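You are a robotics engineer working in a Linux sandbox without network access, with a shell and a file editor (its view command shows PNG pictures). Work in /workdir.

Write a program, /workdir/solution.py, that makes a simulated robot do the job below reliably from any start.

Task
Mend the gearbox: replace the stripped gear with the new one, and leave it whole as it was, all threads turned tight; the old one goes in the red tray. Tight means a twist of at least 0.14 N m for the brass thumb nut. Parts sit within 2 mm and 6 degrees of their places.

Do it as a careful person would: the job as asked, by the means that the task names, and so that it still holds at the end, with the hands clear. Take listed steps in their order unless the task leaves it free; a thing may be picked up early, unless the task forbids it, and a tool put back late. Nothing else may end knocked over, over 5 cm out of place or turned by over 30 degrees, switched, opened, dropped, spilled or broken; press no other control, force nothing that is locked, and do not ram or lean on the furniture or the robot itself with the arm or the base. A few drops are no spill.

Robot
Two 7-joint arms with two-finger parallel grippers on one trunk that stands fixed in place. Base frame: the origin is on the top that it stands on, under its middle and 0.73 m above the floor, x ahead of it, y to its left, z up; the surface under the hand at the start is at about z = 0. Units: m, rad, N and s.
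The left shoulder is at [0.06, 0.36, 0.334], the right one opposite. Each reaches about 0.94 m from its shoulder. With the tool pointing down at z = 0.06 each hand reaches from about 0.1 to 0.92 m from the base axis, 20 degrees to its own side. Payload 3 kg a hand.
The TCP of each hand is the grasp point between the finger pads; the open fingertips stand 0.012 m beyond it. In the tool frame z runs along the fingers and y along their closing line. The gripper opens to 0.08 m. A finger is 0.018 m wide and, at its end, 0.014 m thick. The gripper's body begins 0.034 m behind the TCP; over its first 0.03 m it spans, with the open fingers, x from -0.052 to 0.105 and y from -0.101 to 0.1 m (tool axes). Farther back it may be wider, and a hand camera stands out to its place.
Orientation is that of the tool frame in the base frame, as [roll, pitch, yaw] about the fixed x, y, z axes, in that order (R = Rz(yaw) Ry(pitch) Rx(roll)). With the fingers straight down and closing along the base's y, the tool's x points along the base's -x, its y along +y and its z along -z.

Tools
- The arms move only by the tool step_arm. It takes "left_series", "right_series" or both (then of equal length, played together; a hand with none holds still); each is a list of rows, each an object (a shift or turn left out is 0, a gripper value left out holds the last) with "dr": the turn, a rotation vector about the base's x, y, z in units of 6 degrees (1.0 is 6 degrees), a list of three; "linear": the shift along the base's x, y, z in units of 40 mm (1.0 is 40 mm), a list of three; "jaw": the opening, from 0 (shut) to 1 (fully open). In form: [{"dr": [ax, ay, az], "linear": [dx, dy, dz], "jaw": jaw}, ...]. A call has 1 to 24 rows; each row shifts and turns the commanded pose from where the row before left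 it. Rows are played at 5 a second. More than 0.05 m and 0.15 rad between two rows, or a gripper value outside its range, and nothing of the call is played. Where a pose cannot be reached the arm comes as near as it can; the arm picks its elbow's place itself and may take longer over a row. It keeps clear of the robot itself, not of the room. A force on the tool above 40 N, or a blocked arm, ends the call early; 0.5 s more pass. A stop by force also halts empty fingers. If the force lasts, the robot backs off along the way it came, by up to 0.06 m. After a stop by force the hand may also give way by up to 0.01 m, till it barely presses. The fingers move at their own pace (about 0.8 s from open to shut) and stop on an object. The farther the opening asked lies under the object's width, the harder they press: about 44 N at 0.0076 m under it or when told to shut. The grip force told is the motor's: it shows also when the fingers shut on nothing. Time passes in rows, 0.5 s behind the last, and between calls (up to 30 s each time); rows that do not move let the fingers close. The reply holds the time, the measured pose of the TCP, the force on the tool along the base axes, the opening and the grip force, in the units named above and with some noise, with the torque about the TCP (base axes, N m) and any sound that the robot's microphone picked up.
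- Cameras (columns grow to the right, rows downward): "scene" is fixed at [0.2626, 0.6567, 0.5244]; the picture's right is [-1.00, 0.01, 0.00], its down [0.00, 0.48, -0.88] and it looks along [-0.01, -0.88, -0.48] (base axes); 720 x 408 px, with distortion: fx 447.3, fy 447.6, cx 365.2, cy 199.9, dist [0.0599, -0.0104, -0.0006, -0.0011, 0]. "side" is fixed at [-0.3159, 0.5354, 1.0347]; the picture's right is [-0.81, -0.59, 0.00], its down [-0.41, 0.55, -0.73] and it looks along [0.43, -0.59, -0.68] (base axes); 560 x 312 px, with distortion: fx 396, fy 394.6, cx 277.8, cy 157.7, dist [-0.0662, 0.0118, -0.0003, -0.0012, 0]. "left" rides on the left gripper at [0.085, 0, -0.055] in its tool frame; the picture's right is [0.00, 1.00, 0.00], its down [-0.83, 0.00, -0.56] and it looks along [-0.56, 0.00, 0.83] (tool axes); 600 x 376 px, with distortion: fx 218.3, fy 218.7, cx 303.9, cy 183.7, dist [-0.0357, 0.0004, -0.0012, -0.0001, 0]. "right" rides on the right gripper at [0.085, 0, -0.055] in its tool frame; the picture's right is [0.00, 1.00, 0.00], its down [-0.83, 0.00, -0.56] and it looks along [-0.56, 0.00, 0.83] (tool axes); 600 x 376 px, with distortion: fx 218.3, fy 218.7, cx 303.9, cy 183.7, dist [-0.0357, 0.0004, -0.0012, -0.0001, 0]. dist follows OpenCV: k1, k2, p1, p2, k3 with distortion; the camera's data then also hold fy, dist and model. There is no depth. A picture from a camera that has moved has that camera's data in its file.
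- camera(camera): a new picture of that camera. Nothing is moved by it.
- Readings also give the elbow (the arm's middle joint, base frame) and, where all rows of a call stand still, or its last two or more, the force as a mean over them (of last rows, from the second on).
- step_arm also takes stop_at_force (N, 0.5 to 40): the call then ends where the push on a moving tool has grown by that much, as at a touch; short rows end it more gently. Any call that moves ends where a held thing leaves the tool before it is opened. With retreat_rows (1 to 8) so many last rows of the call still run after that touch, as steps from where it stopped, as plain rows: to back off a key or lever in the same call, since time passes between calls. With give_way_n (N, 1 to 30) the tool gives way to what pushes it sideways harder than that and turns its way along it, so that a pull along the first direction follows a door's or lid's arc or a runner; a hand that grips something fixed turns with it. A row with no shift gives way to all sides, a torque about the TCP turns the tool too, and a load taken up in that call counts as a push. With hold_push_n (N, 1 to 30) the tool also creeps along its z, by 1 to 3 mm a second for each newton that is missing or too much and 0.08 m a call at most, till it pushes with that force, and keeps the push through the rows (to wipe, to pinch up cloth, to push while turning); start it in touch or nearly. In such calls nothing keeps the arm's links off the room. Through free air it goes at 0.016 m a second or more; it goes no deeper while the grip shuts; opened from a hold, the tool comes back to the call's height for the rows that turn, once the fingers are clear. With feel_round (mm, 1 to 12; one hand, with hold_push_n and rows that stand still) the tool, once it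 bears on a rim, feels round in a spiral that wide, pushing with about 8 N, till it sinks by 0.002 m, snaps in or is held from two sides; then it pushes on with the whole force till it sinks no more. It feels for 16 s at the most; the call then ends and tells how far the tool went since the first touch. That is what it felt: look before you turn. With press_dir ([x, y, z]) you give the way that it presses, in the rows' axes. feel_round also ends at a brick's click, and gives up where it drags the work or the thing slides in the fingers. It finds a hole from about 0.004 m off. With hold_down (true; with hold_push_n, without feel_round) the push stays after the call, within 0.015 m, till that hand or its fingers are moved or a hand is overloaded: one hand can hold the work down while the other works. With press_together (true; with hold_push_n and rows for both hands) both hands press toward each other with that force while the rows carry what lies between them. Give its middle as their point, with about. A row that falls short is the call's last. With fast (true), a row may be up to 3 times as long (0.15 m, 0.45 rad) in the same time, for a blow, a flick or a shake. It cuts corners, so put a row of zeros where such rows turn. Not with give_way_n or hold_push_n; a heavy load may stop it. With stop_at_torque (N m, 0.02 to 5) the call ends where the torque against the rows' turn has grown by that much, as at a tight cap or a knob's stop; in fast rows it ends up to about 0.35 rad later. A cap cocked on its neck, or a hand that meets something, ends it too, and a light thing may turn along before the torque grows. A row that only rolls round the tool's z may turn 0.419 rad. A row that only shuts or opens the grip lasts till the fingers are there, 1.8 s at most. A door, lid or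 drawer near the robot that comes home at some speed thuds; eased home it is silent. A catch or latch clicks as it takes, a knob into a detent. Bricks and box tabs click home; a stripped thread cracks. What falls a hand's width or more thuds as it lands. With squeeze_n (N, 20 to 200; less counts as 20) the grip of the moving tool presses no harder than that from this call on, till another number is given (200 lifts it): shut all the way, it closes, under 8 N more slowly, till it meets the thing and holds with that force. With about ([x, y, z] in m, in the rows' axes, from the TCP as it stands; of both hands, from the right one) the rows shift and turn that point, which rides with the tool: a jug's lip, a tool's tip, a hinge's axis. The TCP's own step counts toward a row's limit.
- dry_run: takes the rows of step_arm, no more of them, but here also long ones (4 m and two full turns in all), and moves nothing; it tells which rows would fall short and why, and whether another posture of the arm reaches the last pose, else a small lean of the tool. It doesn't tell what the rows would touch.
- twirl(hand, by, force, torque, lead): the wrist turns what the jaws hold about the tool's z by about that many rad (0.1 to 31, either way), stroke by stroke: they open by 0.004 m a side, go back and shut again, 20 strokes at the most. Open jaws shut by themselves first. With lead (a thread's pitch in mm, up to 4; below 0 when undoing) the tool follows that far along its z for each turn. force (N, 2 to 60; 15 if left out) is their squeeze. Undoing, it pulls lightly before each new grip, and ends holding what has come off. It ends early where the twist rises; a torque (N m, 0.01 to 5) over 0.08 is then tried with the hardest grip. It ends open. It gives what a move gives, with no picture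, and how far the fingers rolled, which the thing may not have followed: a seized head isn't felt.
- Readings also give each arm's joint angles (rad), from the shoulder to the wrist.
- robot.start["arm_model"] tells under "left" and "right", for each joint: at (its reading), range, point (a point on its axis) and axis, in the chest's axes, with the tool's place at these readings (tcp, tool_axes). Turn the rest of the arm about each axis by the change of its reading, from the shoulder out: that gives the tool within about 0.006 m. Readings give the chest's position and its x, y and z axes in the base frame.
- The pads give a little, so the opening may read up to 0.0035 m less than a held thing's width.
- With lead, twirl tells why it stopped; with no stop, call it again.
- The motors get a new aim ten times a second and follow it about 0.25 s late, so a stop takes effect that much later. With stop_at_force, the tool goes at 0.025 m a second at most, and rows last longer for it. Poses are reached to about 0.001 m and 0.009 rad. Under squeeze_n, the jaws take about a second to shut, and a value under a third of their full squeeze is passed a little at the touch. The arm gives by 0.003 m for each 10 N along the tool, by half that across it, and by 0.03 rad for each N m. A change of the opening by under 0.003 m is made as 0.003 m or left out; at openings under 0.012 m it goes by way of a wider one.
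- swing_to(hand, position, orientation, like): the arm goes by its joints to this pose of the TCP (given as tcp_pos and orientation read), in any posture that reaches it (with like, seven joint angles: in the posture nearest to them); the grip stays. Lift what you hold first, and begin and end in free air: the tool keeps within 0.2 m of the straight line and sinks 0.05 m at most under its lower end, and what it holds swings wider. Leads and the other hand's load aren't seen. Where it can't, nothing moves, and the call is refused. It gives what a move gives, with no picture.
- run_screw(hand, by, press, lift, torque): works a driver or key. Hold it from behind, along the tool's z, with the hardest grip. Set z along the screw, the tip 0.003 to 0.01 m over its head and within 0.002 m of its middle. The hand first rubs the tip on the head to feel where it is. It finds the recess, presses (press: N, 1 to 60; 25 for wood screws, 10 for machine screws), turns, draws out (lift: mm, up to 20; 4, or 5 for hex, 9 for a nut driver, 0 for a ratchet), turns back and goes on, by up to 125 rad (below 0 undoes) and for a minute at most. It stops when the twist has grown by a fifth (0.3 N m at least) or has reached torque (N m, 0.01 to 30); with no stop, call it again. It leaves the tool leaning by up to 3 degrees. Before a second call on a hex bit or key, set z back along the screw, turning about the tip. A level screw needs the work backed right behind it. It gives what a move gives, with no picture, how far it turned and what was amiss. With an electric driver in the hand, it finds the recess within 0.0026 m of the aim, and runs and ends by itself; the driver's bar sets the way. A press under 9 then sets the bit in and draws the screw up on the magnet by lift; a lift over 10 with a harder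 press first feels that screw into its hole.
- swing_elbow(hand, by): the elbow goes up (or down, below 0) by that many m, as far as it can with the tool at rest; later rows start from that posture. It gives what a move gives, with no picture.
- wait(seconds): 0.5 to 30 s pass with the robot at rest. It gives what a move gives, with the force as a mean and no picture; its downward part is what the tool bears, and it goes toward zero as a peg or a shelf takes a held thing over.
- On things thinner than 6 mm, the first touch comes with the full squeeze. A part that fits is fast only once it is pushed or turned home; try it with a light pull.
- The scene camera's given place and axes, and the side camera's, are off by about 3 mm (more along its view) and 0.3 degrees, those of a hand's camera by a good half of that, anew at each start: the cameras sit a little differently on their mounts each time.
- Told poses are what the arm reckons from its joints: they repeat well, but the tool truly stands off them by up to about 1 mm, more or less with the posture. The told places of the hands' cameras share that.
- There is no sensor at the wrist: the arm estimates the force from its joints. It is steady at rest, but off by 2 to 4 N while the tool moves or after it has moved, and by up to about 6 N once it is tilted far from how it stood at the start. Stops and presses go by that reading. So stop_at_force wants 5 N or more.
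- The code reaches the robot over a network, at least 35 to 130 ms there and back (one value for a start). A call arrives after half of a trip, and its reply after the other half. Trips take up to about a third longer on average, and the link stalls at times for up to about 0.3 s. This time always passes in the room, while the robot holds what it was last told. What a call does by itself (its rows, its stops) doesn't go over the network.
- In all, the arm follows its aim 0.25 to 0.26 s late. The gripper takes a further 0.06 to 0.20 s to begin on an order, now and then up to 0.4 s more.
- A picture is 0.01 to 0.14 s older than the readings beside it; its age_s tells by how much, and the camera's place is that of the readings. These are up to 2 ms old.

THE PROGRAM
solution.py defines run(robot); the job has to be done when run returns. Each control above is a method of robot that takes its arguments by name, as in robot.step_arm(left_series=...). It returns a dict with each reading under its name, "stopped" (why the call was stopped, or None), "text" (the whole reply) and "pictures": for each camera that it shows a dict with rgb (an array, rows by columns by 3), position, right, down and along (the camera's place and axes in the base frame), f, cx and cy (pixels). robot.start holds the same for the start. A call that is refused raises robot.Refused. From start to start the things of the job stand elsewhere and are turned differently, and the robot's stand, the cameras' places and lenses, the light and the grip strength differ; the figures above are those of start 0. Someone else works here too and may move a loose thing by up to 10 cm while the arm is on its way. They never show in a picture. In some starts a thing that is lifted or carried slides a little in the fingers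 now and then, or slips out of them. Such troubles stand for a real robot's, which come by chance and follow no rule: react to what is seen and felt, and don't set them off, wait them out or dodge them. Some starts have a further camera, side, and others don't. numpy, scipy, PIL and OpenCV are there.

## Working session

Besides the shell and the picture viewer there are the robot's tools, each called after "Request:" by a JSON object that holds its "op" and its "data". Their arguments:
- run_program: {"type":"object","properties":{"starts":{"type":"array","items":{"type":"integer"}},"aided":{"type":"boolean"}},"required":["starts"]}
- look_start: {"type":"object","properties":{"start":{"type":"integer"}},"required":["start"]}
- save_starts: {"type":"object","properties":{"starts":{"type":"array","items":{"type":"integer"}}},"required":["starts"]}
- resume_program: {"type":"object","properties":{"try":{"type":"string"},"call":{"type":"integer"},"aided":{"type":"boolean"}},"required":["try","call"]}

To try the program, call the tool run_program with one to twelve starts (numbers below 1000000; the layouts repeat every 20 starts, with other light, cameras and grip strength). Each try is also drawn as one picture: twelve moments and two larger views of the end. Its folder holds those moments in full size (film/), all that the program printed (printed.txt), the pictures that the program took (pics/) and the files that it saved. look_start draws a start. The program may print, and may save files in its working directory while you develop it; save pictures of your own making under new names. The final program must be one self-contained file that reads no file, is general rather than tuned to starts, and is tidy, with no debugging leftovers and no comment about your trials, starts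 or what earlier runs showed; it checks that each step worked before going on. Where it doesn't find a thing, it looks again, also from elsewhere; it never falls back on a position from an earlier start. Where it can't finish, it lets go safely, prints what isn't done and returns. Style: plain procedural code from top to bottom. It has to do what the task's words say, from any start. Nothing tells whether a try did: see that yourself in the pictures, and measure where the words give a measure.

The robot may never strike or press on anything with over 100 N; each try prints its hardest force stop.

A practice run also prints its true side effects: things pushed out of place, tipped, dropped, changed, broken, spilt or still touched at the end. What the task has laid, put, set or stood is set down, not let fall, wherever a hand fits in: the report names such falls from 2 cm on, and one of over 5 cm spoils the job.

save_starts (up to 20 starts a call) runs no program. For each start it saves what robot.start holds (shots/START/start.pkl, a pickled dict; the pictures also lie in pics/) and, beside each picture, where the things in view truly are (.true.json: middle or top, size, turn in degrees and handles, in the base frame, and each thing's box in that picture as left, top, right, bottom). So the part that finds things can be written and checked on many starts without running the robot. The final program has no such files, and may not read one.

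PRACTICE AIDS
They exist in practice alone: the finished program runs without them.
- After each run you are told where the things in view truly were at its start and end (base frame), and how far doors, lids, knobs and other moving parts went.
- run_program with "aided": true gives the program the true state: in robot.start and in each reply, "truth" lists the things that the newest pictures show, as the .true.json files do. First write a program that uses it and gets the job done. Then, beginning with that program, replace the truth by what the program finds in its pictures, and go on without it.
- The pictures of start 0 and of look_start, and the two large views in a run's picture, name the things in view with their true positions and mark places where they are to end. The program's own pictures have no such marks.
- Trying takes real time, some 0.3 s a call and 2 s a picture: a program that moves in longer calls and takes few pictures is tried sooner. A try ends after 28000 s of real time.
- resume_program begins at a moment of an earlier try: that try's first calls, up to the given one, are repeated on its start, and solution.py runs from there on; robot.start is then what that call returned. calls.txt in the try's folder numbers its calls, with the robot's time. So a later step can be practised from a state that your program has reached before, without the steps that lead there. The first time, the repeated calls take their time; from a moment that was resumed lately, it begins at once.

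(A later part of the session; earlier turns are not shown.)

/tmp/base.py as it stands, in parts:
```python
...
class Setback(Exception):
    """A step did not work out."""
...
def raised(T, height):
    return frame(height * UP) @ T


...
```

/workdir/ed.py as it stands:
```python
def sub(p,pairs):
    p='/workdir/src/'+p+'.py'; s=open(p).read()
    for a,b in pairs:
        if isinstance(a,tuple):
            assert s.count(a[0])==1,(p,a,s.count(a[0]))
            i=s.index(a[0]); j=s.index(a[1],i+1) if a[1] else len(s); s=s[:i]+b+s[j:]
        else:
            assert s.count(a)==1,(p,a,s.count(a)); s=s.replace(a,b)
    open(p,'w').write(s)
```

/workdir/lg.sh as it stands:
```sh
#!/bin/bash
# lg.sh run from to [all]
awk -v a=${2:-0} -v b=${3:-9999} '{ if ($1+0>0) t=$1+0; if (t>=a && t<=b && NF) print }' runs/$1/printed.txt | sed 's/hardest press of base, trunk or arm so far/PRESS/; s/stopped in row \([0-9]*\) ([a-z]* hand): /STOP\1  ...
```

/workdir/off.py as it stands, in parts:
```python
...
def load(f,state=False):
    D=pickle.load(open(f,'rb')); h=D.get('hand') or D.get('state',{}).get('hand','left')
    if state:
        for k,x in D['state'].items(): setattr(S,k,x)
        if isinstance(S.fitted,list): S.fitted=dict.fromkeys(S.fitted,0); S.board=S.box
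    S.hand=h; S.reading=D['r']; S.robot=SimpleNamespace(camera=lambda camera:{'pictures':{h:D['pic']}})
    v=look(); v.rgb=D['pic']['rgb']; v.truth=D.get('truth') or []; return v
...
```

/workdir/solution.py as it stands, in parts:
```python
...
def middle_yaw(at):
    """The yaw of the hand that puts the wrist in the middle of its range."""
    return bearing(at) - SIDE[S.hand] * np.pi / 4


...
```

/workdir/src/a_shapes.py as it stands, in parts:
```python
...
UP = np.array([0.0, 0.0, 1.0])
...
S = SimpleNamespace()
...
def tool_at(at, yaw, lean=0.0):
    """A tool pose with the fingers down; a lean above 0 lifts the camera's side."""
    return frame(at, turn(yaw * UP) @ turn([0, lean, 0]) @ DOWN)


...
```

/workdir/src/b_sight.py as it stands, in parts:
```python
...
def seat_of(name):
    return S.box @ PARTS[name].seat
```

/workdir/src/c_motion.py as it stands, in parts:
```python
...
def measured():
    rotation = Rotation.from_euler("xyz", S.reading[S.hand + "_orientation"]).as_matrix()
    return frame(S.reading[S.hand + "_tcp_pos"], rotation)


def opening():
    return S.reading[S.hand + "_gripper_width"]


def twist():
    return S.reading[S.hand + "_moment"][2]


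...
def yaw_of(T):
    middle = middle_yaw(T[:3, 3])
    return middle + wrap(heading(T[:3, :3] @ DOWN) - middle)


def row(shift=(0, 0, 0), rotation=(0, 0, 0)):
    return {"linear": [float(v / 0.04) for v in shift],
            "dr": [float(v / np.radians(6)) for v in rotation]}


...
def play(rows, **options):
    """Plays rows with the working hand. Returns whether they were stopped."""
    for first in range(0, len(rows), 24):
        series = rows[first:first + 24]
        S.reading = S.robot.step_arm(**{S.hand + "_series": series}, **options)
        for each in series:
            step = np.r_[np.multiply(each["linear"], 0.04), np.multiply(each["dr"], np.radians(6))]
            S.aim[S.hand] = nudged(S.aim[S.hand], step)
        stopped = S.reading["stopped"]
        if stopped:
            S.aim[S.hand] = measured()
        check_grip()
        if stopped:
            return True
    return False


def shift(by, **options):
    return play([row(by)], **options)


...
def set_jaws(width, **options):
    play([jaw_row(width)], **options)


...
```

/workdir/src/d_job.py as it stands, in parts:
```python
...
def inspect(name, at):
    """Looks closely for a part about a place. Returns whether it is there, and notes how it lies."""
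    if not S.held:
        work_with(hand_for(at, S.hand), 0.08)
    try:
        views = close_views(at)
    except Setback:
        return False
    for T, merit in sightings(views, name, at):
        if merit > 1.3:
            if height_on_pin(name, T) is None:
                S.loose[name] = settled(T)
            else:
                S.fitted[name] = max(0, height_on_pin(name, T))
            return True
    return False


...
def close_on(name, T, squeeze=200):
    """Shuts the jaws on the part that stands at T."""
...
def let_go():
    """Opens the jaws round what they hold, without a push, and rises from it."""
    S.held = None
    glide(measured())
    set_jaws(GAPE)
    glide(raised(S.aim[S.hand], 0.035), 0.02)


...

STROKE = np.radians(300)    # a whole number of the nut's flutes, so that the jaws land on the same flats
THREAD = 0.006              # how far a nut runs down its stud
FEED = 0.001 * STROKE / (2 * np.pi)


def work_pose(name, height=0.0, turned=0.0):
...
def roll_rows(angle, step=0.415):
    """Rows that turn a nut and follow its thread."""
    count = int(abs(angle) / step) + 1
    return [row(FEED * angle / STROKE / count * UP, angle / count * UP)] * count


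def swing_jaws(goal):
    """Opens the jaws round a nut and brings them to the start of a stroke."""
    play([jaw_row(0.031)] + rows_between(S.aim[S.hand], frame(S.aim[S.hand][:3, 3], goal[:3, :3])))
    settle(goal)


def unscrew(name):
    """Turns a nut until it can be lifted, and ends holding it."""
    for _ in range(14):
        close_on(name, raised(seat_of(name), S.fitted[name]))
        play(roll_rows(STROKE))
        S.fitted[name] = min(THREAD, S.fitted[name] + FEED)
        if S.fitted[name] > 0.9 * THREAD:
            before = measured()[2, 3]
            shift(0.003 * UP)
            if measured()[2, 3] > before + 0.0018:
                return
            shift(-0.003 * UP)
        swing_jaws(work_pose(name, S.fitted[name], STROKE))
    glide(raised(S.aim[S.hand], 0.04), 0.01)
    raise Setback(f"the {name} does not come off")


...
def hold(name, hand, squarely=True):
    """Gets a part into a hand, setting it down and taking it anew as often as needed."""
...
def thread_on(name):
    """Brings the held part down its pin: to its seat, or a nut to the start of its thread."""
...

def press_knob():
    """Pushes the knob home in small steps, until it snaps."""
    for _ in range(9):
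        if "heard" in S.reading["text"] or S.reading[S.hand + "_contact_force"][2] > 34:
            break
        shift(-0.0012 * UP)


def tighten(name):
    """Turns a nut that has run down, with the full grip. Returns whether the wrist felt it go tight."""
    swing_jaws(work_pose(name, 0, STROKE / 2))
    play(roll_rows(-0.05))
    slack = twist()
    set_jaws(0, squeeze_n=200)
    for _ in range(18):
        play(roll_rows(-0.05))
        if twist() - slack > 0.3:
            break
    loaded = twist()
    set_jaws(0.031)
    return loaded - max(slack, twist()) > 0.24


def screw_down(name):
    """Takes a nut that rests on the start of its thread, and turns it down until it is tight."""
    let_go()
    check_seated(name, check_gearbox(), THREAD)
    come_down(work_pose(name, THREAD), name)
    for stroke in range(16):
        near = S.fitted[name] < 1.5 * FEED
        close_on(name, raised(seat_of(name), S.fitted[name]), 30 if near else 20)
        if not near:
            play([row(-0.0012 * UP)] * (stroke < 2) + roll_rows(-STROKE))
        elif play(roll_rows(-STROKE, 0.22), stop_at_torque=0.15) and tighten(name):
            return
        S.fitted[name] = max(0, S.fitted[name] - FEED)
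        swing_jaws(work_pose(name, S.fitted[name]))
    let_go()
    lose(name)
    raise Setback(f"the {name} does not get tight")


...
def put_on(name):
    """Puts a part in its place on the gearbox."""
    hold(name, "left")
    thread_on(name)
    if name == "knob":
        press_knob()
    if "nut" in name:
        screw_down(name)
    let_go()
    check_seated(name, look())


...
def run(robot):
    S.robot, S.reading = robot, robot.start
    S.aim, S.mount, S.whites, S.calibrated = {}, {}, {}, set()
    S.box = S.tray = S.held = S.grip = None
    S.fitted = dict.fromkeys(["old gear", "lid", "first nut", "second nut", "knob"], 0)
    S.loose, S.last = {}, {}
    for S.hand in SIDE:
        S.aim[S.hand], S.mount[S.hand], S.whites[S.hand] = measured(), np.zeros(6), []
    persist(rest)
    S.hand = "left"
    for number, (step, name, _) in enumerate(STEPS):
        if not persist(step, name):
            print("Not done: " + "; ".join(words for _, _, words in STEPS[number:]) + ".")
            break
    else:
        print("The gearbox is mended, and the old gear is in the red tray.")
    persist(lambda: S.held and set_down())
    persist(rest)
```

```bash
cd /workdir && W=170 ./lg.sh 022_start6 76 170 all | cut -c1-150 | head -64; sed -n 52,66p runs/022_start6/calls.txt; grep -h "swing" runs/022_start*/printed.txt | cut -c1-150 | awk 'NR%2' | head -30
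```

```text
 76.8 .. play 2 <187.7 -87.3 61.9 y-1.180 t0.002v> lag -0.4 F [0.4, 2.4, 2.5] M -0.12 w 38.4 0.0
 76.8 .. look 11 <187.7 -87.3 61.9 y-1.180 t0.002v> w 38.4 knob[188, -88, 22] y-98.0 t0
 76.8 ... fit <187.4 -88.0 8.7 y-0.130 t0.000> -> (<187.1 -87.3 8.7 y-0.131 t0.000> 0.6806) 
 76.8 .. still_there knob #11 -> True 
 76.8 ===== lay_aside first nut
 76.8 take_off first nut left
 83.5 . play 26 <308.5 59.5 146.9 y2.001 t0.004v> lag -0.6 F [1.5, 1.8, 0.4] M -0.02 w 38.4 0.1
 84.6 . play 1 <308.9 59.7 134.7 y2.004 t0.002v> lag -0.5 F [2.8, 0.6, 0.2] M 0.08 w 38.4 0.0
 84.6 . look 12 <308.9 59.7 134.7 y2.004 t0.002v> w 38.4 nut[309, 59, 76] y-90.0 t0
 84.6 . fit <252.3 46.9 -0.3 y-0.001 t0.000> -> (<252.3 47.4 -0.3 y-0.001 t0.000> 0.7476) 
 86.0 . play 1 <309.1 59.5 119.6 y2.004 t0.003v> lag -0.6 F [1.6, 0.7, -1.3] M 0.06 w 38.4 0.0
 88.1 . play 7 <308.3 59.7 84.8 y2.004 t0.003v> lag -0.4 F [0.9, 1.0, 0.8] M 0.19 w 38.4 0.1
 88.1 . unscrew first nut
 89.3 .. play 1 <308.3 59.8 84.8 y2.001 t0.003v> lag -0.4 F [2.3, 1.0, 1.0] M 0.05 w 19.7 43.9
 93.3 .. play 13 <308.7 59.5 85.4 y0.955 t0.003v> lag -0.6 F [1.7, -0.1, 1.1] M -0.13 w 19.7 43.7
 97.0 .. play 14 <308.2 59.0 87.4 y2.002 t0.005v> lag 1.4 F [1.2, 2.5, 0.6] M -0.21 w 30.7 0.0
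 98.6 .. play 1 <308.3 59.2 85.1 y2.002 t0.004v> lag -0.1 F [0.4, 2.5, 0.8] M -0.09 w 30.7 0.0
 99.5 .. play 1 <308.3 59.1 85.2 y2.002 t0.004v> lag -0.6 F [0.5, 2.5, 0.8] M -0.09 w 30.7 0.1
 100.3 .. play 1 <307.5 60.2 86.3 y2.002 t0.004v> lag 0.0 F [0.5, 1.9, 1.2] M -0.09 w 30.7 0.1
 101.1 .. play 1 <309.1 59.6 86.2 y2.002 t0.004v> lag 0.1 F [0.0, 2.1, 1.5] M 0.0 w 30.7 0.1
 102.1 .. play 1 <308.6 59.3 86.2 y2.000 t0.002v> lag 0.1 F [-2.0, 1.3, 1.7] M 0.04 w 20.9 44.0
 105.4 .. play 13 <308.6 59.1 87.1 y0.958 t0.003v> lag 0.2 F [1.4, 2.8, 0.0] M 0.09 w 20.9 44.0
 109.0 .. play 14 <308.4 59.2 87.6 y1.995 t0.004v> lag 0.7 F [0.7, 1.5, 1.6] M -0.14 w 30.8 0.1
 110.0 .. play 1 <308.6 59.2 87.7 y2.001 t0.003v> lag 0.5 F [1.2, 0.8, 1.8] M -0.15 w 20.7 43.6
 113.2 .. play 13 <308.5 59.0 88.6 y0.958 t0.004v> lag 0.6 F [-1.4, 2.0, 1.5] M -0.05 w 20.7 44.2
 116.9 .. play 14 <309.0 59.3 89.0 y1.996 t0.006v> lag 1.0 F [1.6, 2.4, 0.8] M -0.15 w 30.7 0.1
 117.7 .. play 1 <308.8 59.3 87.5 y2.004 t0.007v> lag 0.2 F [1.1, 2.4, 1.3] M -0.14 w 30.7 0.0
 118.9 .. play 1 <308.6 59.1 87.6 y2.002 t0.006v> lag 0.3 F [-0.6, 1.4, 1.6] M -0.16 w 19.6 43.8
 122.1 .. play 13 <308.5 59.1 88.5 y0.957 t0.001v> lag 0.4 F [3.2, 1.6, -3.1] M -0.11 w 19.6 43.7
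 126.2 .. play 14 <309.0 59.7 89.5 y1.997 t0.005v> lag 1.4 F [0.9, 2.8, 1.0] M 0.07 w 30.7 0.1
 127.0 .. play 1 <307.8 59.2 88.3 y2.002 t0.005v> lag 0.8 F [1.5, 2.1, 1.1] M -0.1 w 30.7 0.1
 128.2 .. play 1 <308.3 59.4 88.4 y2.002 t0.005v> lag 0.5 F [4.0, 3.4, 1.4] M -0.08 w 20.9 43.9
 131.4 .. play 13 <308.6 59.3 89.1 y0.955 t0.001v> lag 0.4 F [2.7, 3.9, -0.2] M -0.03 w 20.9 44.1
 135.1 .. play 14 <308.0 59.5 90.3 y1.995 t0.002v> lag 1.6 F [0.6, 0.9, 0.0] M 0.07 w 30.8 0.1
 135.9 .. play 1 <307.7 59.4 89.2 y2.002 t0.002v> lag 1.0 F [0.8, 1.0, 0.3] M 0.04 w 30.8 0.1
 136.9 .. play 1 <308.3 59.2 89.2 y2.002 t0.003v> lag 0.4 F [3.2, 1.9, 0.6] M 0.04 w 20.7 43.8
 140.2 .. play 13 <308.4 58.9 90.2 y0.955 t0.004v> lag 0.6 F [1.7, 1.9, -2.4] M -0.03 w 19.7 44.1
 143.8 .. play 14 <308.3 59.5 90.8 y1.995 t0.004v> lag 1.2 F [0.6, 2.3, 0.6] M -0.02 w 30.7 0.0
 145.0 .. play 1 <308.4 59.5 90.8 y2.001 t0.004v> lag 0.4 F [1.5, 2.5, 0.6] M -0.06 w 20.7 43.8
 148.2 .. play 13 <308.3 59.1 91.6 y0.953 t0.004v> lag 0.4 F [-0.8, 4.4, -0.8] M 0.0 w 20.7 43.9
 149.1 .. play 1 <308.2 59.1 91.6 y0.948 t0.004v> lag -2.6 F [1.9, 1.0, -11.6] M -0.01 w 20.7 43.9
 149.9 .. play 1 <308.2 59.1 91.6 y0.948 t0.004v> lag 0.4 F [-0.9, 3.6, -0.8] M -0.01 w 20.7 43.5
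 153.5 .. play 14 <307.6 59.3 92.2 y1.995 t0.003v> lag 1.0 F [0.1, 3.5, 1.2] M -0.07 w 30.7 0.1
 154.3 .. play 1 <308.6 59.6 91.1 y2.004 t0.003v> lag 0.6 F [0.0, 3.0, 0.8] M -0.11 w 30.7 0.0
 155.6 .. play 1 <308.2 59.4 91.1 y2.004 t0.003v> lag 0.4 F [-2.3, 1.9, 0.9] M -0.12 w 20.7 43.9
 158.8 .. play 13 <309.0 59.2 92.3 y0.956 t0.004v> lag 0.8 F [-0.6, 2.3, 0.9] M -0.25 w 20.7 44.7
 159.6 .. play 1 <308.8 59.2 95.8 y0.951 t0.004v> lag 1.3 F [0.0, 2.3, 1.1] M -0.24 w 20.7 44.7
 160.8 . play 3 <308.5 59.3 103.4 y0.950 t0.004v> lag 0.7 F [0.3, 2.2, 0.6] M -0.23 w 20.7 43.9
 160.8 set_down
 162.8 .. swing False [2.817, 0.607, -1.841, 2.688, 0.838, 0.833, 1.234] -> [2.817, 0.607, -1.841, 2.688, 0.838, 0.833, 1.234]
 162.8 .. in_reach <262.2 -72.8 25.3 y1.964 t0.002v> -> True 
 162.8 . choose_spot -> <262.2 -72.8 25.3 y1.964 t0.002v> 
 163.9 . swing False [2.838, 0.745, -1.909, 2.66, 0.871, 0.99, 1.196] -> [2.838, 0.745, -1.909, 2.66, 0.871, 0.99, 1.196]
52 84.6 s step_arm
53 84.7 s camera
54 86.0 s step_arm
55 88.1 s step_arm
56 89.3 s step_arm
57 93.3 s step_arm
58 97.0 s step_arm
59 98.6 s step_arm
60 99.5 s step_arm
61 100.3 s step_arm
62 101.1 s step_arm
63 102.1 s step_arm
64 105.4 s step_arm
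65 109.0 s step_arm
66 110.0 s step_arm
   1.6 . swing True [-0.038, -0.34, -0.012, 2.276, -0.005, 1.206, -0.049] -> [-0.038, -0.34, -0.012, 2.276, -0.005, 1.206, -0.049]
  15.7 . swing True [0.55, -0.021, 0.588, 2.538, 0.028, 0.621, -1.606] -> [0.55, -0.023, 0.588, 2.538, 0.028, 0.623, -1.606]
  32.0 .. swing True [0.527, -0.105, 0.613, 2.52, 0.099, 0.709, -3.156] -> [1.119, -0.084, 0.017, 2.522, 0.007, 0.705, -3.089]
 317.9 .. swing True [1.051, 0.316, 0.194, 1.955, -0.082, 0.878, -2.229] -> [0.677, -0.461, 0.037, 2.543, 0.016, 1.056, 0.7]
 336.5 . swing True [0.581, -0.309, 0.48, 2.826, 0.246, 0.604, 1.344] -> [1.019, -0.279, -0.01, 2.829, -0.009, 0.588, 1.52]
 375.6 .. swing True [0.67, -0.459, 0.042, 2.541, 0.019, 1.059, 0.7] -> [-0.073, -0.335, 0.058, 1.838, 0.017, 1.639, -0.019]
 808.7 . swing True [1.07, -0.11, 0.066, 2.52, 0.007, 0.726, 0.133] -> [0.691, -0.459, 0.019, 2.543, 0.014, 1.059, 0.705]
   1.8 . swing True [0.014, -0.394, 0.079, 2.431, 0.033, 1.105, 0.07] -> [0.072, -0.394, 0.024, 2.431, 0.01, 1.105, 0.091]
 148.4 .. swing True [1.838, 0.023, -0.822, 2.485, 0.031, 0.641, 1.81] -> [1.45, 0.019, -0.433, 2.487, 0.017, 0.639, 1.824]
 300.0 .. swing True [0.691, -0.463, 0.023, 2.548, 0.01, 1.051, 0.703] -> [-0.075, -0.335, 0.059, 1.84, 0.016, 1.635, -0.016]
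 354.8 .. swing True [1.438, 0.276, -0.227, 2.018, 0.079, 0.852, -3.033] -> [0.688, -0.457, 0.023, 2.541, 0.012, 1.058, 0.702]
 775.9 .. swing True [0.538, 0.054, 0.698, 2.466, -0.052, 0.635, -1.351] -> [1.211, 0.044, 0.028, 2.466, 0.005, 0.634, -1.393]
 819.8 . swing True [0.693, -0.461, 0.019, 2.545, 0.01, 1.054, 0.705] -> [-0.077, -0.335, 0.059, 1.838, 0.019, 1.637, -0.017]
   3.6 . swing True [-0.175, -0.199, 0.0, 2.3, 0.0, 1.038, -0.173] -> [-0.016, -0.337, 0.014, 1.843, 0.003, 1.634, -0.003]
 151.4 .. swing True [1.765, 0.168, -0.695, 2.33, 0.173, 0.691, 1.7] -> [1.059, 0.127, 0.007, 2.337, -0.003, 0.677, 1.834]
 298.7 .. swing True [0.679, -0.459, 0.035, 2.545, 0.016, 1.054, 0.698] -> [-0.065, -0.337, 0.049, 1.841, 0.017, 1.634, -0.014]
 352.2 .. swing True [1.677, 0.166, -0.497, 2.194, 0.113, 0.799, -3.061] -> [0.7, -0.461, 0.014, 2.546, 0.009, 1.054, 0.712]
 417.3 . swing True [0.616, 0.712, 0.764, 1.641, -0.553, 1.021, -1.923] -> [1.342, 0.555, -0.117, 1.67, 0.08, 0.918, -2.292]
 712.2 .. swing True [0.541, 0.225, 0.724, 2.292, -0.237, 0.693, -1.368] -> [1.22, 0.169, 0.049, 2.293, -0.026, 0.682, -1.518]
 753.0 . swing True [0.707, -0.461, 0.005, 2.546, 0.009, 1.052, 0.709] -> [-0.07, -0.337, 0.056, 1.841, 0.017, 1.635, -0.014]
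   4.1 . swing True [0.492, -0.194, 0.059, 2.171, 0.014, 1.162, 0.545] -> [0.009, -0.337, -0.005, 1.841, -0.002, 1.637, 0.005]
  30.6 .. swing True [1.557, -0.314, -0.588, 2.815, -0.302, 0.614, -2.873] -> [1.035, -0.269, -0.009, 2.82, 0.0, 0.593, -3.087]
 163.9 . swing False [2.838, 0.745, -1.909, 2.66, 0.871, 0.99, 1.196] -> [2.838, 0.745, -1.909, 2.66, 0.871, 0.99, 1.196]
 306.9 .. swing True [1.047, 0.131, 0.262, 2.218, -0.042, 0.798, 0.742] -> [0.689, -0.459, 0.021, 2.545, 0.016, 1.052, 0.7]
 360.6 .. swing True [0.894, 0.602, 0.471, 1.571, -0.298, 1.042, -2.813] -> [0.675, -0.459, 0.035, 2.543, 0.021, 1.056, 0.7]
 411.2 .. swing True [0.36, -0.33, 0.735, 2.806, 0.391, 0.618, -0.314] -> [0.991, -0.255, 0.033, 2.817, 0.017, 0.581, -0.049]
1054.1 . swing True [1.019, -0.382, 0.009, 2.796, 0.017, 0.712, -1.59] -> [0.656, -0.461, 0.054, 2.546, 0.028, 1.054, 0.689]
```

```bash
cd /workdir && cat src/a_shapes.py src/b_sight.py src/c_motion.py src/d_job.py > solution.py && cat >> solution.py <<'EOF'


def run(robot):
    global STROKE, FEED
    STROKE = np.radians(270); FEED = 0.00075
    S.robot, S.reading = robot, robot.start
    S.aim, S.held, S.hand = {}, None, "left"
    S.aim["left"] = measured()
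    at = measured()[:3, 3].copy()
    def say(w): print(w, round(S.reading["time_s"], 1), np.round(measured()[:3, 3] * 1e3, 1), round(yaw_of(measured()), 3), round(opening() * 1e3, 1), S.reading["left_joint angles"], S.reading["left_elbow"], twist())
    say("start")
    y0 = yaw_of(measured()) + np.pi / 4
    for k in range(7):
        swing_jaws(tool_at(at + k * FEED * UP, y0)); say("back")
        if k in (3, 5):
            S.reading = robot.swing_elbow(hand="left", by=0.3); say("elbow"); print(S.reading["text"][-300:] if k == 3 else "")
        set_jaws(0, squeeze_n=200); say("shut")
        play(roll_rows(STROKE)); say("turned")
EOF
```

```text
(no output)
```

Request:
{"op": "resume_program", "data": {"try": "022_start6", "call": 55}}

```text
start 6: the program ran to its end; ended at 149 s after 28 calls; force stops 1, the hardest at 40 N; side effects: gb nut0 is still touched; picture: runs/023_start6/film.png
truly, at the start (base frame, m): gear middle [0.298, -0.208, 0.025], turned -139.0 degrees; gearbox lid middle [0.263, 0.036, 0.076], turned -90.0 degrees; brass thumb nut middle [0.309, 0.059, 0.076], turned -90.0 degrees; brass thumb nut middle [0.217, 0.007, 0.076], turned -90.0 degrees; swing knob middle [0.253, 0.047, 0.104], turned -90.0 degrees; scrap top [0.263, 0.302, 0.013], turned -90.0 degrees; blue shorts middle [0.502, 0.433, 0.033], its own corners (two of the hem, then the upper outer ends) [[0.554, 0.424, 0.001], [0.549, 0.541, 0.001], [0.441, 0.555, 0.003], [0.414, 0.406, 0.003]], the middle of its top edge [0.486, 0.511, 0.001], 18% lying open; gearbox leaflet middle [0.517, 0.083, 0.133], turned -93.0 degrees; red tray middle [0.263, 0.302, 0.02], turned -90.0 degrees; motor on its stand middle [0.26, 0.101, 0.061], turned -90.0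 degrees; yellow t-shirt middle [0.479, -0.353, 0.035], its own corners (two of the hem, then the upper outer ends) [[0.56, -0.358, 0.002], [0.484, -0.376, 0.001], [0.463, -0.255, 0.001], [0.54, -0.426, 0.003]], the middle of its top edge [0.387, -0.3, 0.002], 17% lying open; repair board middle [0.263, 0.042, 0.005], turned -90.0 degrees
truly, at the end (base frame, m): gear middle [0.31, -0.12, 0.025], turned -138.0 degrees; gearbox lid middle [0.263, 0.036, 0.077], turned -90.0 degrees; brass thumb nut middle [0.309, 0.059, 0.081], turned 2.0 degrees; brass thumb nut middle [0.217, 0.007, 0.076], turned -90.0 degrees; swing knob middle [0.188, -0.088, 0.022], turned -98.0 degrees; scrap top [0.263, 0.302, 0.013], turned -90.0 degrees; motor on its stand middle [0.26, 0.101, 0.061], turned -90.0 degrees; repair board middle [0.263, 0.042, 0.005], turned -90.0 degrees; gearbox leaflet middle [0.517, 0.083, 0.133], turned -93.0 degrees; red tray middle [0.263, 0.302, 0.02], turned -90.0 degrees; blue shorts middle [0.502, 0.433, 0.033], its own corners (two of the hem, then the upper outer ends) [[0.554, 0.424, 0.001], [0.549, 0.541, 0.001], [0.441, 0.555, 0.003], [0.414, 0.406, 0.003]], the middle of its top edge [0.486, 0.511, 0.001], 18% lying open; yellow t-shirt middle [0.479, -0.353, 0.035], its own corners (two of the hem, then the upper outer ends) [[0.56, -0.358, 0.002], [0.484, -0.376, 0.001], [0.463, -0.255, 0.001], [0.54, -0.426, 0.003]], the middle of its top edge [0.387, -0.3, 0.002], 17% lying open
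7  59.9  85.7] 1.215 19.6 [2.313, 0.494, -1.234, 2.667, 1.037, 0.543, 1.37] [0.0, 0.179, 0.5991] -0.04
back 107.8 [308.6  59.8  86.2] -3.498 30.7 [1.475, 0.129, -0.543, 2.747, 0.232, 0.293, -2.784] [0.113, 0.2541, 0.6381] 0.11
shut 109.0 [308.6  59.7  86.6] -3.498 19.6 [1.475, 0.129, -0.543, 2.747, 0.232, 0.293, -2.784] [0.113, 0.2541, 0.6381] 0.04
turned 112.1 [308.7  59.7  87.5] 1.215 19.6 [2.323, 0.497, -1.246, 2.667, 1.038, 0.553, 1.368] [-0.002, 0.1801, 0.5989] 0.13
back 116.3 [308.1  60.   86.8] -3.498 30.7 [1.431, 0.124, -0.503, 2.749, 0.202, 0.291, -2.761] [0.1149, 0.256, 0.6388] -0.01
elbow 117.2 [308.   60.   86.9] -3.498 30.7 [1.431, 0.124, -0.503, 2.749, 0.202, 0.291, -2.761] [0.1149, 0.256, 0.6388] 0.0
ght_gripper_width: 0.0799
right_finger_force: 0.0
right_joint angles: [0.009, -0.337, -0.005, 1.841, -0.002, 1.635, 0.003]
right_elbow: [0.0337, -0.361, 0.6599]
chest position: [-0.0002, -0.0, 0.334]
chest axes: [[1.0, 0.0, 0.0], [0.0, 1.0, 0.0], [0.0, 0.0, 1.0]]
stops so far: 1, the hardest at 40 N
shut 118.3 [308.1  60.1  86.9] -3.498 19.6 [1.431, 0.124, -0.504, 2.749, 0.201, 0.293, -2.761] [0.1149, 0.256, 0.6388] -0.05
turned 122.1 [308.8  60.1  87.5] 1.213 19.6 [2.327, 0.497, -1.248, 2.667, 1.033, 0.552, 1.37] [-0.0021, 0.18, 0.5991] 0.15
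back 127.9 [307.8  59.8  88. ] -3.498 30.7 [1.452, 0.12, -0.524, 2.751, 0.206, 0.295, -2.765] [0.114, 0.257, 0.639] 0.04
shut 128.9 [307.8  59.8  87.9] -3.498 19.6 [1.452, 0.12, -0.524, 2.751, 0.208, 0.295, -2.765] [0.114, 0.257, 0.639] 0.04
turned 132.0 [308.7  60.2  88.5] 1.22 19.6 [2.339, 0.511, -1.262, 2.665, 1.042, 0.567, 1.374] [-0.0058, 0.1791, 0.597] 0.08
back 136.2 [308.5  59.5  88.2] -3.495 30.7 [1.449, 0.12, -0.522, 2.745, 0.208, 0.302, -2.763] [0.114, 0.257, 0.639] 0.09
elbow 137.2 [308.4  59.4  88.3] -3.495 30.7 [1.449, 0.12, -0.522, 2.745, 0.206, 0.302, -2.763] [0.114, 0.257, 0.639] 0.09

shut 138.2 [308.5  59.7  88.3] -3.495 19.6 [1.449, 0.12, -0.522, 2.745, 0.206, 0.302, -2.763] [0.114, 0.257, 0.639] 0.07
turned 141.2 [308.6  59.7  89. ] 1.217 19.6 [2.34, 0.508, -1.262, 2.667, 1.04, 0.565, 1.37] [-0.0061, 0.179, 0.5978] -0.15
back 144.6 [308.3  59.8  89.6] -3.505 30.7 [1.464, 0.113, -0.539, 2.751, 0.197, 0.3, -2.766] [0.1131, 0.2589, 0.6401] 0.03
shut 145.7 [308.4  59.8  89.5] -3.5 19.6 [1.466, 0.113, -0.541, 2.751, 0.199, 0.302, -2.761] [0.1131, 0.2589, 0.6401] 0.02
turned 148.7 [308.7  59.8  90.3] 1.217 19.6 [2.342, 0.494, -1.269, 2.669, 1.023, 0.56, 1.379] [-0.0031, 0.1821, 0.6009] -0.18
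```

```bash
cd /workdir && head -8 runs/023_start6/printed.txt | cut -c1-150; python3 - <<'EOF'
s=open('solution.py').read()
s=s.replace("y0 = yaw_of(measured()) + np.pi / 4","y0 = middle_yaw(at) - STROKE / 2").replace("if k in (3, 5):","if 0:").replace('; say("shut")','')
open('solution.py','w').write(s)
EOF
python3 -c "
import pickle
d=pickle.load(open('shots/6/start.pkl','rb'))
print([j['range'] for j in d['arm_model']['left']['joints']] if 'joints' in d['arm_model']['left'] else d['arm_model']['left'])" | cut -c1-600
```

```text
start 88.1 [308.2  59.6  84.6] -4.28 38.4 [1.326, 0.126, -0.405, 2.751, 0.183, 0.278, -3.531] [0.119, 0.2561, 0.6381] 0.19
back 90.3 [308.3  59.7  84.6] -3.496 31.4 [1.398, 0.131, -0.469, 2.747, 0.22, 0.286, -2.775] [0.1159, 0.2541, 0.6379] 0.03
shut 91.3 [308.4  59.3  84.9] -3.5 19.7 [1.4, 0.129, -0.471, 2.747, 0.218, 0.286, -2.775] [0.1159, 0.2541, 0.6379] -0.01
turned 94.3 [308.7  59.4  85.6] 1.217 19.7 [2.313, 0.499, -1.232, 2.665, 1.04, 0.548, 1.372] [-0.0008, 0.178, 0.5979] -0.09
back 98.6 [307.8  59.7  85.2] -3.496 30.7 [1.454, 0.133, -0.52, 2.747, 0.227, 0.29, -2.777] [0.1139, 0.253, 0.6379] -0.05
shut 99.6 [307.9  59.5  85.2] -3.496 19.6 [1.454, 0.133, -0.52, 2.747, 0.229, 0.29, -2.779] [0.1139, 0.253, 0.6379] -0.02
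turned 103.4 [308.7  59.9  85.7] 1.215 19.6 [2.313, 0.494, -1.234, 2.667, 1.037, 0.543, 1.37] [0.0, 0.179, 0.5991] -0.04
back 107.8 [308.6  59.8  86.2] -3.498 30.7 [1.475, 0.129, -0.543, 2.747, 0.232, 0.293, -2.784] [0.113, 0.2541, 0.6381] 0.11
{'at': [-0.02374, -0.13736, -0.03072, 2.28376, -0.00524, 0.99676, -0.05131], 'range': [[-2.86234, 2.86234], [-1.72788, 1.72788], [-2.86234, 2.86234], [0.10472, 3.03687], [-2.86234, 2.86234], [-0.57596, 3.12414], [-3.64774, 2.07694]], 'point': [[0.06, 0.36, 0.0], [0.06, 0.36, 0.0], [0.0167, 0.359, 0.3131], [0.0983, 0.3634, 0.3243], [0.4649, 0.3827, 0.1845], [0.4649, 0.3827, 0.1845], [0.5526, 0.3872, 0.0773]], 'axis': [[0.0, 0.0, -1.0], [-0.0237, 0.9997, 0.0], [0.1369, 0.0032, -0.9906], [-0.054, 0.9985, -0.0042], [-0.8377, -0.043, 0.5444], [-0.0511, 0.9987, 0.0003], [0.0017, -0.0002, 1.0]], 'sli
```

Request:
{"op": "resume_program", "data": {"try": "022_start6", "call": 55}}

```text
start 6: the program ran to its end; ended at 146 s after 25 calls; force stops 0; side effects: gb nut0 is still touched; picture: runs/024_start6/film.png
truly, at the start (base frame, m): gear middle [0.298, -0.208, 0.025], turned -139.0 degrees; gearbox lid middle [0.263, 0.036, 0.076], turned -90.0 degrees; brass thumb nut middle [0.309, 0.059, 0.076], turned -90.0 degrees; brass thumb nut middle [0.217, 0.007, 0.076], turned -90.0 degrees; swing knob middle [0.253, 0.047, 0.104], turned -90.0 degrees; scrap top [0.263, 0.302, 0.013], turned -90.0 degrees; blue shorts middle [0.502, 0.433, 0.033], its own corners (two of the hem, then the upper outer ends) [[0.554, 0.424, 0.001], [0.549, 0.541, 0.001], [0.441, 0.555, 0.003], [0.414, 0.406, 0.003]], the middle of its top edge [0.486, 0.511, 0.001], 18% lying open; gearbox leaflet middle [0.517,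 0.083, 0.133], turned -93.0 degrees; red tray middle [0.263, 0.302, 0.02], turned -90.0 degrees; motor on its stand middle [0.26, 0.101, 0.061], turned -90.0 degrees; yellow t-shirt middle [0.479, -0.353, 0.035], its own corners (two of the hem, then the upper outer ends) [[0.56, -0.358, 0.002], [0.484, -0.376, 0.001], [0.463, -0.255, 0.001], [0.54, -0.426, 0.003]], the middle of its top edge [0.387, -0.3, 0.002], 17% lying open; repair board middle [0.263, 0.042, 0.005], turned -90.0 degrees
truly, at the end (base frame, m): gear middle [0.31, -0.12, 0.025], turned -138.0 degrees; gearbox lid middle [0.263, 0.036, 0.077], turned -90.0 degrees; brass thumb nut middle [0.309, 0.059, 0.081], turned 3.0 degrees; brass thumb nut middle [0.217, 0.007, 0.076], turned -90.0 degrees; swing knob middle [0.188, -0.088, 0.022], turned -98.0 degrees; scrap top [0.263, 0.302, 0.013], turned -90.0 degrees; motor on its stand middle [0.26, 0.101, 0.061], turned -90.0 degrees; repair board middle [0.263, 0.042, 0.005], turned -90.0 degrees; gearbox leaflet middle [0.517, 0.083, 0.133], turned -93.0 degrees; red tray middle [0.263, 0.302, 0.02], turned -90.0 degrees; blue shorts middle [0.502, 0.433, 0.033], its own corners (two of the hem, then the upper outer ends) [[0.554, 0.424, 0.001], [0.549, 0.541, 0.001], [0.441, 0.555, 0.003], [0.414, 0.406, 0.003]], the middle of its top edge [0.486, 0.511, 0.001], 18% lying open; yellow t-shirt middle [0.479, -0.353, 0.035], its own corners (two of the hem, then the upper outer ends) [[0.56, -0.358, 0.002], [0.484, -0.376, 0.001], [0.463, -0.255, 0.001], [0.54, -0.426, 0.003]], the middle of its top edge [0.387, -0.3, 0.002], 17% lying open
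start 88.1 [308.2  59.6  84.6] -4.28 38.4 [1.326, 0.126, -0.405, 2.751, 0.183, 0.278, -3.531] [0.119, 0.2561, 0.6381] 0.19
back 89.6 [308.4  59.8  84.4] -4.029 31.4 [1.353, 0.129, -0.429, 2.747, 0.183, 0.284, -3.278] [0.1179, 0.2551, 0.6379] -0.06
turned 93.6 [308.7  59.4  85.1] 0.69 20.9 [2.243, 0.412, -1.176, 2.681, 0.941, 0.471, 0.906] [0.023, 0.191, 0.6109] 0.03
back 97.9 [308.3  59.3  84.9] -4.022 30.9 [1.351, 0.127, -0.428, 2.747, 0.185, 0.284, -3.274] [0.1178, 0.256, 0.6381] -0.09
turned 102.9 [308.5  59.1  85.7] 0.686 20.9 [2.244, 0.407, -1.18, 2.681, 0.923, 0.475, 0.915] [0.023, 0.1919, 0.612] 0.16
back 107.3 [308.   59.4  86.2] -4.027 30.9 [1.367, 0.12, -0.443, 2.749, 0.171, 0.288, -3.267] [0.1171, 0.2569, 0.639] 0.0
turned 111.5 [308.8  59.6  87.3] 0.687 20.9 [2.258, 0.408, -1.194, 2.683, 0.925, 0.476, 0.915] [0.022, 0.1931, 0.6119] -0.15
back 115.8 [308.3  60.2  87.3] -4.023 30.9 [1.33, 0.115, -0.414, 2.751, 0.155, 0.295, -3.255] [0.1189, 0.2599, 0.6391] -0.14
turned 120.1 [309.1  59.8  87.9] 0.695 20.9 [2.26, 0.403, -1.197, 2.684, 0.915, 0.471, 0.93] [0.0231, 0.194, 0.613] 0.01
back 124.3 [308.3  59.9  88.3] -4.022 30.8 [1.4, 0.113, -0.478, 2.752, 0.173, 0.293, -3.264] [0.1161, 0.2589, 0.64] -0.03
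turned 129.1 [309.1  59.8  88. ] 0.686 20.9 [2.257, 0.398, -1.196, 2.684, 0.904, 0.471, 0.927] [0.0238, 0.1952, 0.614] -0.06
back 133.3 [308.2  59.7  88.9] -4.025 30.8 [1.393, 0.113, -0.473, 2.749, 0.187, 0.302, -3.281] [0.116, 0.2599, 0.64] 0.06
turned 137.4 [308.8  59.5  89.7] 0.686 20.7 [2.274, 0.398, -1.211, 2.686, 0.902, 0.473, 0.932] [0.0222, 0.1959, 0.614] -0.09
back 142.0 [308.3  59.9  89.6] -4.027 30.7 [1.393, 0.11, -0.473, 2.751, 0.176, 0.298, -3.272] [0.116, 0.261, 0.64] -0.07
turned 146.2 [308.7  59.6  90.5] 0.688 20.7 [2.279, 0.4, -1.218, 2.686, 0.901, 0.478, 0.934] [0.022, 0.1959, 0.6141] -0.07
```

```bash
cd /workdir && for r in runs/019_* runs/022_*; do echo $r; grep -B3 -E 'heard' $r/printed.txt | grep play | sed 's/.*<\([^ ]*\) \([^ ]*\) \([^ ]*\) .*lag \([^ ]*\) F \[[^,]*, [^,]*, \([^]]*\)\].*w [^ ]* [^ ]*\(.*\)/z\3 l\4 f\5\6/' | cut -c1-40 | tr '\n' '|'; echo; done; W=150 ./lg.sh 022_start6 1030 1053 all | tail -22
```

```text
runs/019_start0
z109.8 l-1.1 f-2.2|z109.8 l-2.6 f-8.4|z109.9 l-4.0 f-11.5|z115.9 l0.5 f0.6 heard: pop|z110.5 l4.7 f14.4|z110.5 l5.9 f17.1|z110.4 l7.0 f19.5|z109.6 l7.4 f21.1 heard: snap|
runs/019_start1
z108.4 l-0.4 f0.2|z108.5 l-1.8 f-6.0|z108.5 l-3.3 f-9.2|z114.0 l0.7 f-1.3 heard: pop|
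runs/019_start13
z108.1 l-0.4 f-0.3|z108.2 l-1.8 f-6.2|z108.2 l-3.3 f-9.8|z113.1 l0.1 f-1.9 heard: pop|
runs/019_start6
z108.8 l-1.7 f-3.9|z108.9 l-3.1 f-9.9|z109.0 l-4.5 f-12.8|z114.4 l-0.6 f-1.0 heard: pop|
runs/022_start1
z108.8 l-3.1 f-8.0|z109.2 l-4.2 f-10.2|z109.5 l-5.4 f-11.4|z116.3 l-0.1 f-1.4 heard: pop|z109.8 l3.5 f9.4|z108.8 l3.7 f10.6 heard: snap|
runs/022_start13
z108.6 l-0.1 f0.3|z108.6 l-1.6 f-2.6|z108.7 l-3.0 f-8.0|z113.0 l-0.2 f-0.9 heard: pop|z110.2 l2.9 f6.9|z110.1 l4.0 f9.5|z110.0 l5.1 f12.0|z109.1 l5.4 f11.8 heard: snap|
runs/022_start2
z109.1 l-1.5 f-4.3|z109.1 l-3.0 f-7.2|z109.2 l-4.4 f-13.1|z115.3 l0.2 f-2.0 heard: pop|z110.5 l3.5 f7.0|z110.4 l4.6 f11.9|z110.3 l5.7 f14.3|z109.5 l6.1 f14.5 heard: snap|
runs/022_start6
z108.7 l-1.5 f-4.3|z108.8 l-2.9 f-10.5|z108.9 l-4.3 f-13.3|z114.8 l0.1 f-1.4 heard: pop|z117.6 l2.0 f7.0|z109.0 l0.0 f2.2 hand): it sank and bear|
1037.9 ... play 3 <248.7 46.7 109.0 y-2.602 t0.014v> lag 0.0 F [-0.7, 3.0, 2.2] M -0.03 w 19.5 43.5 the left tool went since the first touch: [0.0003,
1037.9 .. sink <248.3 45.9 108.6 y-2.600 t0.002v> 0.0105 0.00195
1038.7 ... play 1 <248.7 46.7 109.0 y-2.602 t0.014v> lag 1.2 F [-1.4, 4.0, 4.7] M -0.04 w 19.5 43.6
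1039.5 ... play 1 <248.7 46.7 109.1 y-2.602 t0.014v> lag 2.5 F [-2.1, 4.7, 7.4] M -0.01 w 19.3 43.9
1039.5 .. sink -> 0.0005462 
1039.5 . work_in -> True 
1039.5 press_knob
1040.4 . play 1 <248.7 46.6 109.1 y-2.602 t0.014v> lag 3.7 F [-3.2, 6.4, 13.2] M -0.01 w 19.3 43.9
1041.2 . play 1 <248.8 46.6 109.1 y-2.603 t0.013v> lag 4.9 F [-4.1, 7.5, 16.3] M -0.01 w 19.3 43.7
1042.0 . play 1 <248.8 46.5 109.1 y-2.603 t0.013v> lag 6.1 F [-4.8, 8.7, 19.2] M -0.02 w 19.3 44.2
1042.9 . play 1 <248.8 46.5 109.1 y-2.603 t0.013v> lag 7.3 F [-5.2, 9.3, 21.8] M -0.05 w 19.3 43.5
1043.7 . play 1 <248.8 46.4 109.1 y-2.605 t0.013v> lag 8.5 F [-6.1, 10.6, 24.9] M -0.05 w 19.3 44.4
1044.5 . play 1 <248.8 46.3 109.1 y-2.604 t0.014v> lag 9.7 F [-7.2, 12.0, 30.3] M -0.06 w 19.3 43.6
1045.3 . play 1 <248.9 46.3 109.1 y-2.604 t0.014v> lag 10.9 F [-7.7, 12.9, 33.2] M -0.05 w 19.3 43.5
1046.2 . play 1 <248.9 46.2 109.1 y-2.604 t0.016v> lag 12.1 F [-7.8, 11.3, 35.5] M -0.05 w 19.3 44.0
1049.1 look 62 <248.9 46.5 144.2 y-2.604 t0.016v> w 38.4 lid[259, 34, 76] y-91.0 t0 knob[249, 46, 104] y-92.0 t0
1049.1 check_seated knob #62
1049.1 . fit <248.3 46.0 90.6 y-0.028 t0.000> -> (<248.2 46.0 90.0 y-0.028 t0.051> 0.7656) 
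The gearbox is mended, and the old gear is in the red tray.
1049.1 ===== <lambda>
1049.1 ===== w
1049.1 rest
```

```bash
cd /workdir && python3 - <<'EOF'
exec(open('/workdir/ed.py').read())
sub('d_job',[
("STROKE = np.radians(300)    # a whole number of the nut's flutes, so that the jaws land on the same flats",
 "STROKE = np.radians(270)    # a whole number of the nut's eight sides, so that each grip is like the last"),
(("def press_knob():","def screw_down(name):"),'''def press_knob():
    """Pushes the knob home in small steps, until it snaps."""
    for _ in range(12):
        if S.snapped or S.reading[S.hand + "_contact_force"][2] > 35 or shift(-0.0012 * UP):
            break
    if not S.snapped:
        let_go()
        raise Setback("the knob does not snap on")


def tighten():
    """Turns the gripped nut through a stroke, in small steps. Returns whether it went tight.

    A tight nut stays behind: the jaws ride up from its flats, and the wrist feels the twist.
    """
    narrowest, twists = opening(), []
    for each in roll_rows(-STROKE, 0.15):
        play([each])
        narrowest = min(narrowest, opening())
        twists.append(twist())
        if opening() > narrowest + 0.00055:
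            set_jaws(0.031)
            return max(twists[-4:]) - twist() > TIGHT
    return False


'''),
(("    for stroke in range(16):","        S.fitted[name] = max(0"),'''    for stroke in range(15):
        run_down = S.fitted[name] < FEED / 2
        close_on(name, raised(seat_of(name), S.fitted[name]), 34 if run_down else 20)
        if not run_down:
            play([row(-0.0012 * UP)] * (stroke < 2) + roll_rows(-STROKE))
        elif tighten():
            return
'''),
("FEED = 0.001 * STROKE / (2 * np.pi)\n","FEED = 0.001 * STROKE / (2 * np.pi)\nTIGHT = 0.14                # N m\n"),
('''    hold(name, "left")
    thread_on(name)''','''    hold(name, "left")
    S.snapped = False
    thread_on(name)'''),
("    S.loose, S.last = {}, {}\n","    S.loose, S.last, S.snapped = {}, {}, False\n"),
("    for _ in range(14):\n        close_on","    for _ in range(15):\n        close_on"),
])
sub('c_motion',[('''        stopped = S.reading["stopped"]
''','''        stopped = S.reading["stopped"]
        S.snapped |= "heard: snap" in S.reading["text"]
''')])
EOF
grep -h "heard" runs/0*/printed.txt | sed 's/.*heard:/heard:/' | cut -c1-40 | sort | uniq -c; grep -n -B1 -A1 "inspect\|recognise" runs/022_start13/printed.txt | cut -c1-170 | head -40
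```

```text
     18 heard: pop
      8 heard: pop']
      4 heard: snap
      1 heard: snap stopped in row 3 (left hand)
      3 heard: snap']
19-  16.7 . blobs (#1 #2) new gear None -> ([232.0, -176.0, 24.0] [368.0, -244.0, 112.0] [132.0, -312.0, 32.0] [84.0, 256.0, 32.0] [76.0, -280.0, 8.0]) 
20:  16.7 .   recognise new gear [232.0, -176.0, 24.0] -> (<232.3 -177.0 9.2 y0.003 t0.008> 1.701)
21:  16.7 .   recognise new gear [368.0, -244.0, 112.0] -> (<376.5 -251.2 85.6 y0.001 t0.038> 0.7401)
22:  16.7 .   recognise new gear [132.0, -312.0, 32.0] -> (<119.4 -314.4 15.6 y0.002 t0.020> 0.6101)
23:  16.7 .   recognise new gear [84.0, 256.0, 32.0] -> (<85.7 271.8 26.5 y-2.521 t1.608> 0.9224)
24:  16.7 .   recognise new gear [76.0, -280.0, 8.0] -> (<82.1 -296.3 6.5 y2.134 t1.568> 0.6914)
25:  16.7 . inspect new gear [232.4, -177.1, 20.2]
26-  16.7 .. in_reach <232.4 -177.1 85.0 y2.237 t0.000v> -> True 
--
30-  32.9 .. blobs (#7 #8) new gear [232.4, -177.1, 20.2] -> ([232.0, -176.0, 16.0] [280.0, -180.0, 120.0] [204.0, -104.0, 16.0]) 
31:  32.9 ..   recognise new gear [232.0, -176.0, 16.0] -> (<232.4 -175.2 11.9 y-0.020 t0.013> 1.366)
32:  32.9 ..   recognise new gear [280.0, -180.0, 120.0] -> (<282.4 -184.0 104.9 y0.002 t0.014> 0.9075)
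33:  32.9 ..   recognise new gear [204.0, -104.0, 16.0] -> (<230.9 -104.4 22.0 y-3.119 t1.624> 0.6577)
34:  32.9 . inspect -> True cpu 3.2
35-  32.9  ===== lay_aside knob
--
267- 371.7  search new gear
268: 371.7 . inspect new gear [230.7, -175.6, 11.9]
269- 372.9 .. in_reach <230.7 -175.6 85.0 y-1.248 t0.000v> -> True 
--
273- 384.3 .. blobs (#31 #32) new gear [230.7, -175.6, 11.9] -> ([232.0, -176.0, 16.0] [240.0, -276.0, 8.0] [224.0, -252.0, 32.0] [296.0, -184.0, 72.0] [340.0, -168.0, 48
274: 384.3 ..   recognise new gear [232.0, -176.0, 16.0] -> (<232.4 -177.0 8.7 y-0.016 t0.013> 1.657)
275: 384.3 ..   recognise new gear [240.0, -276.0, 8.0] -> (<244.2 -266.1 8.6 y-2.496 t1.599> 0.7707)
276: 384.3 ..   recognise new gear [224.0, -252.0, 32.0] -> (<244.4 -263.3 15.9 y-2.672 t1.557> 0.6632)
277: 384.3 ..   recognise new gear [296.0, -184.0, 72.0] -> (<296.2 -176.5 62.5 y-0.003 t0.038> 0.6773)
278: 384.3 ..   recognise new gear [340.0, -168.0, 48.0] -> (<340.3 -169.3 59.2 y-3.141 t0.026v> 0.3095)
279: 384.3 . inspect -> True cpu 4.6
280- 384.3  pick new gear left
```

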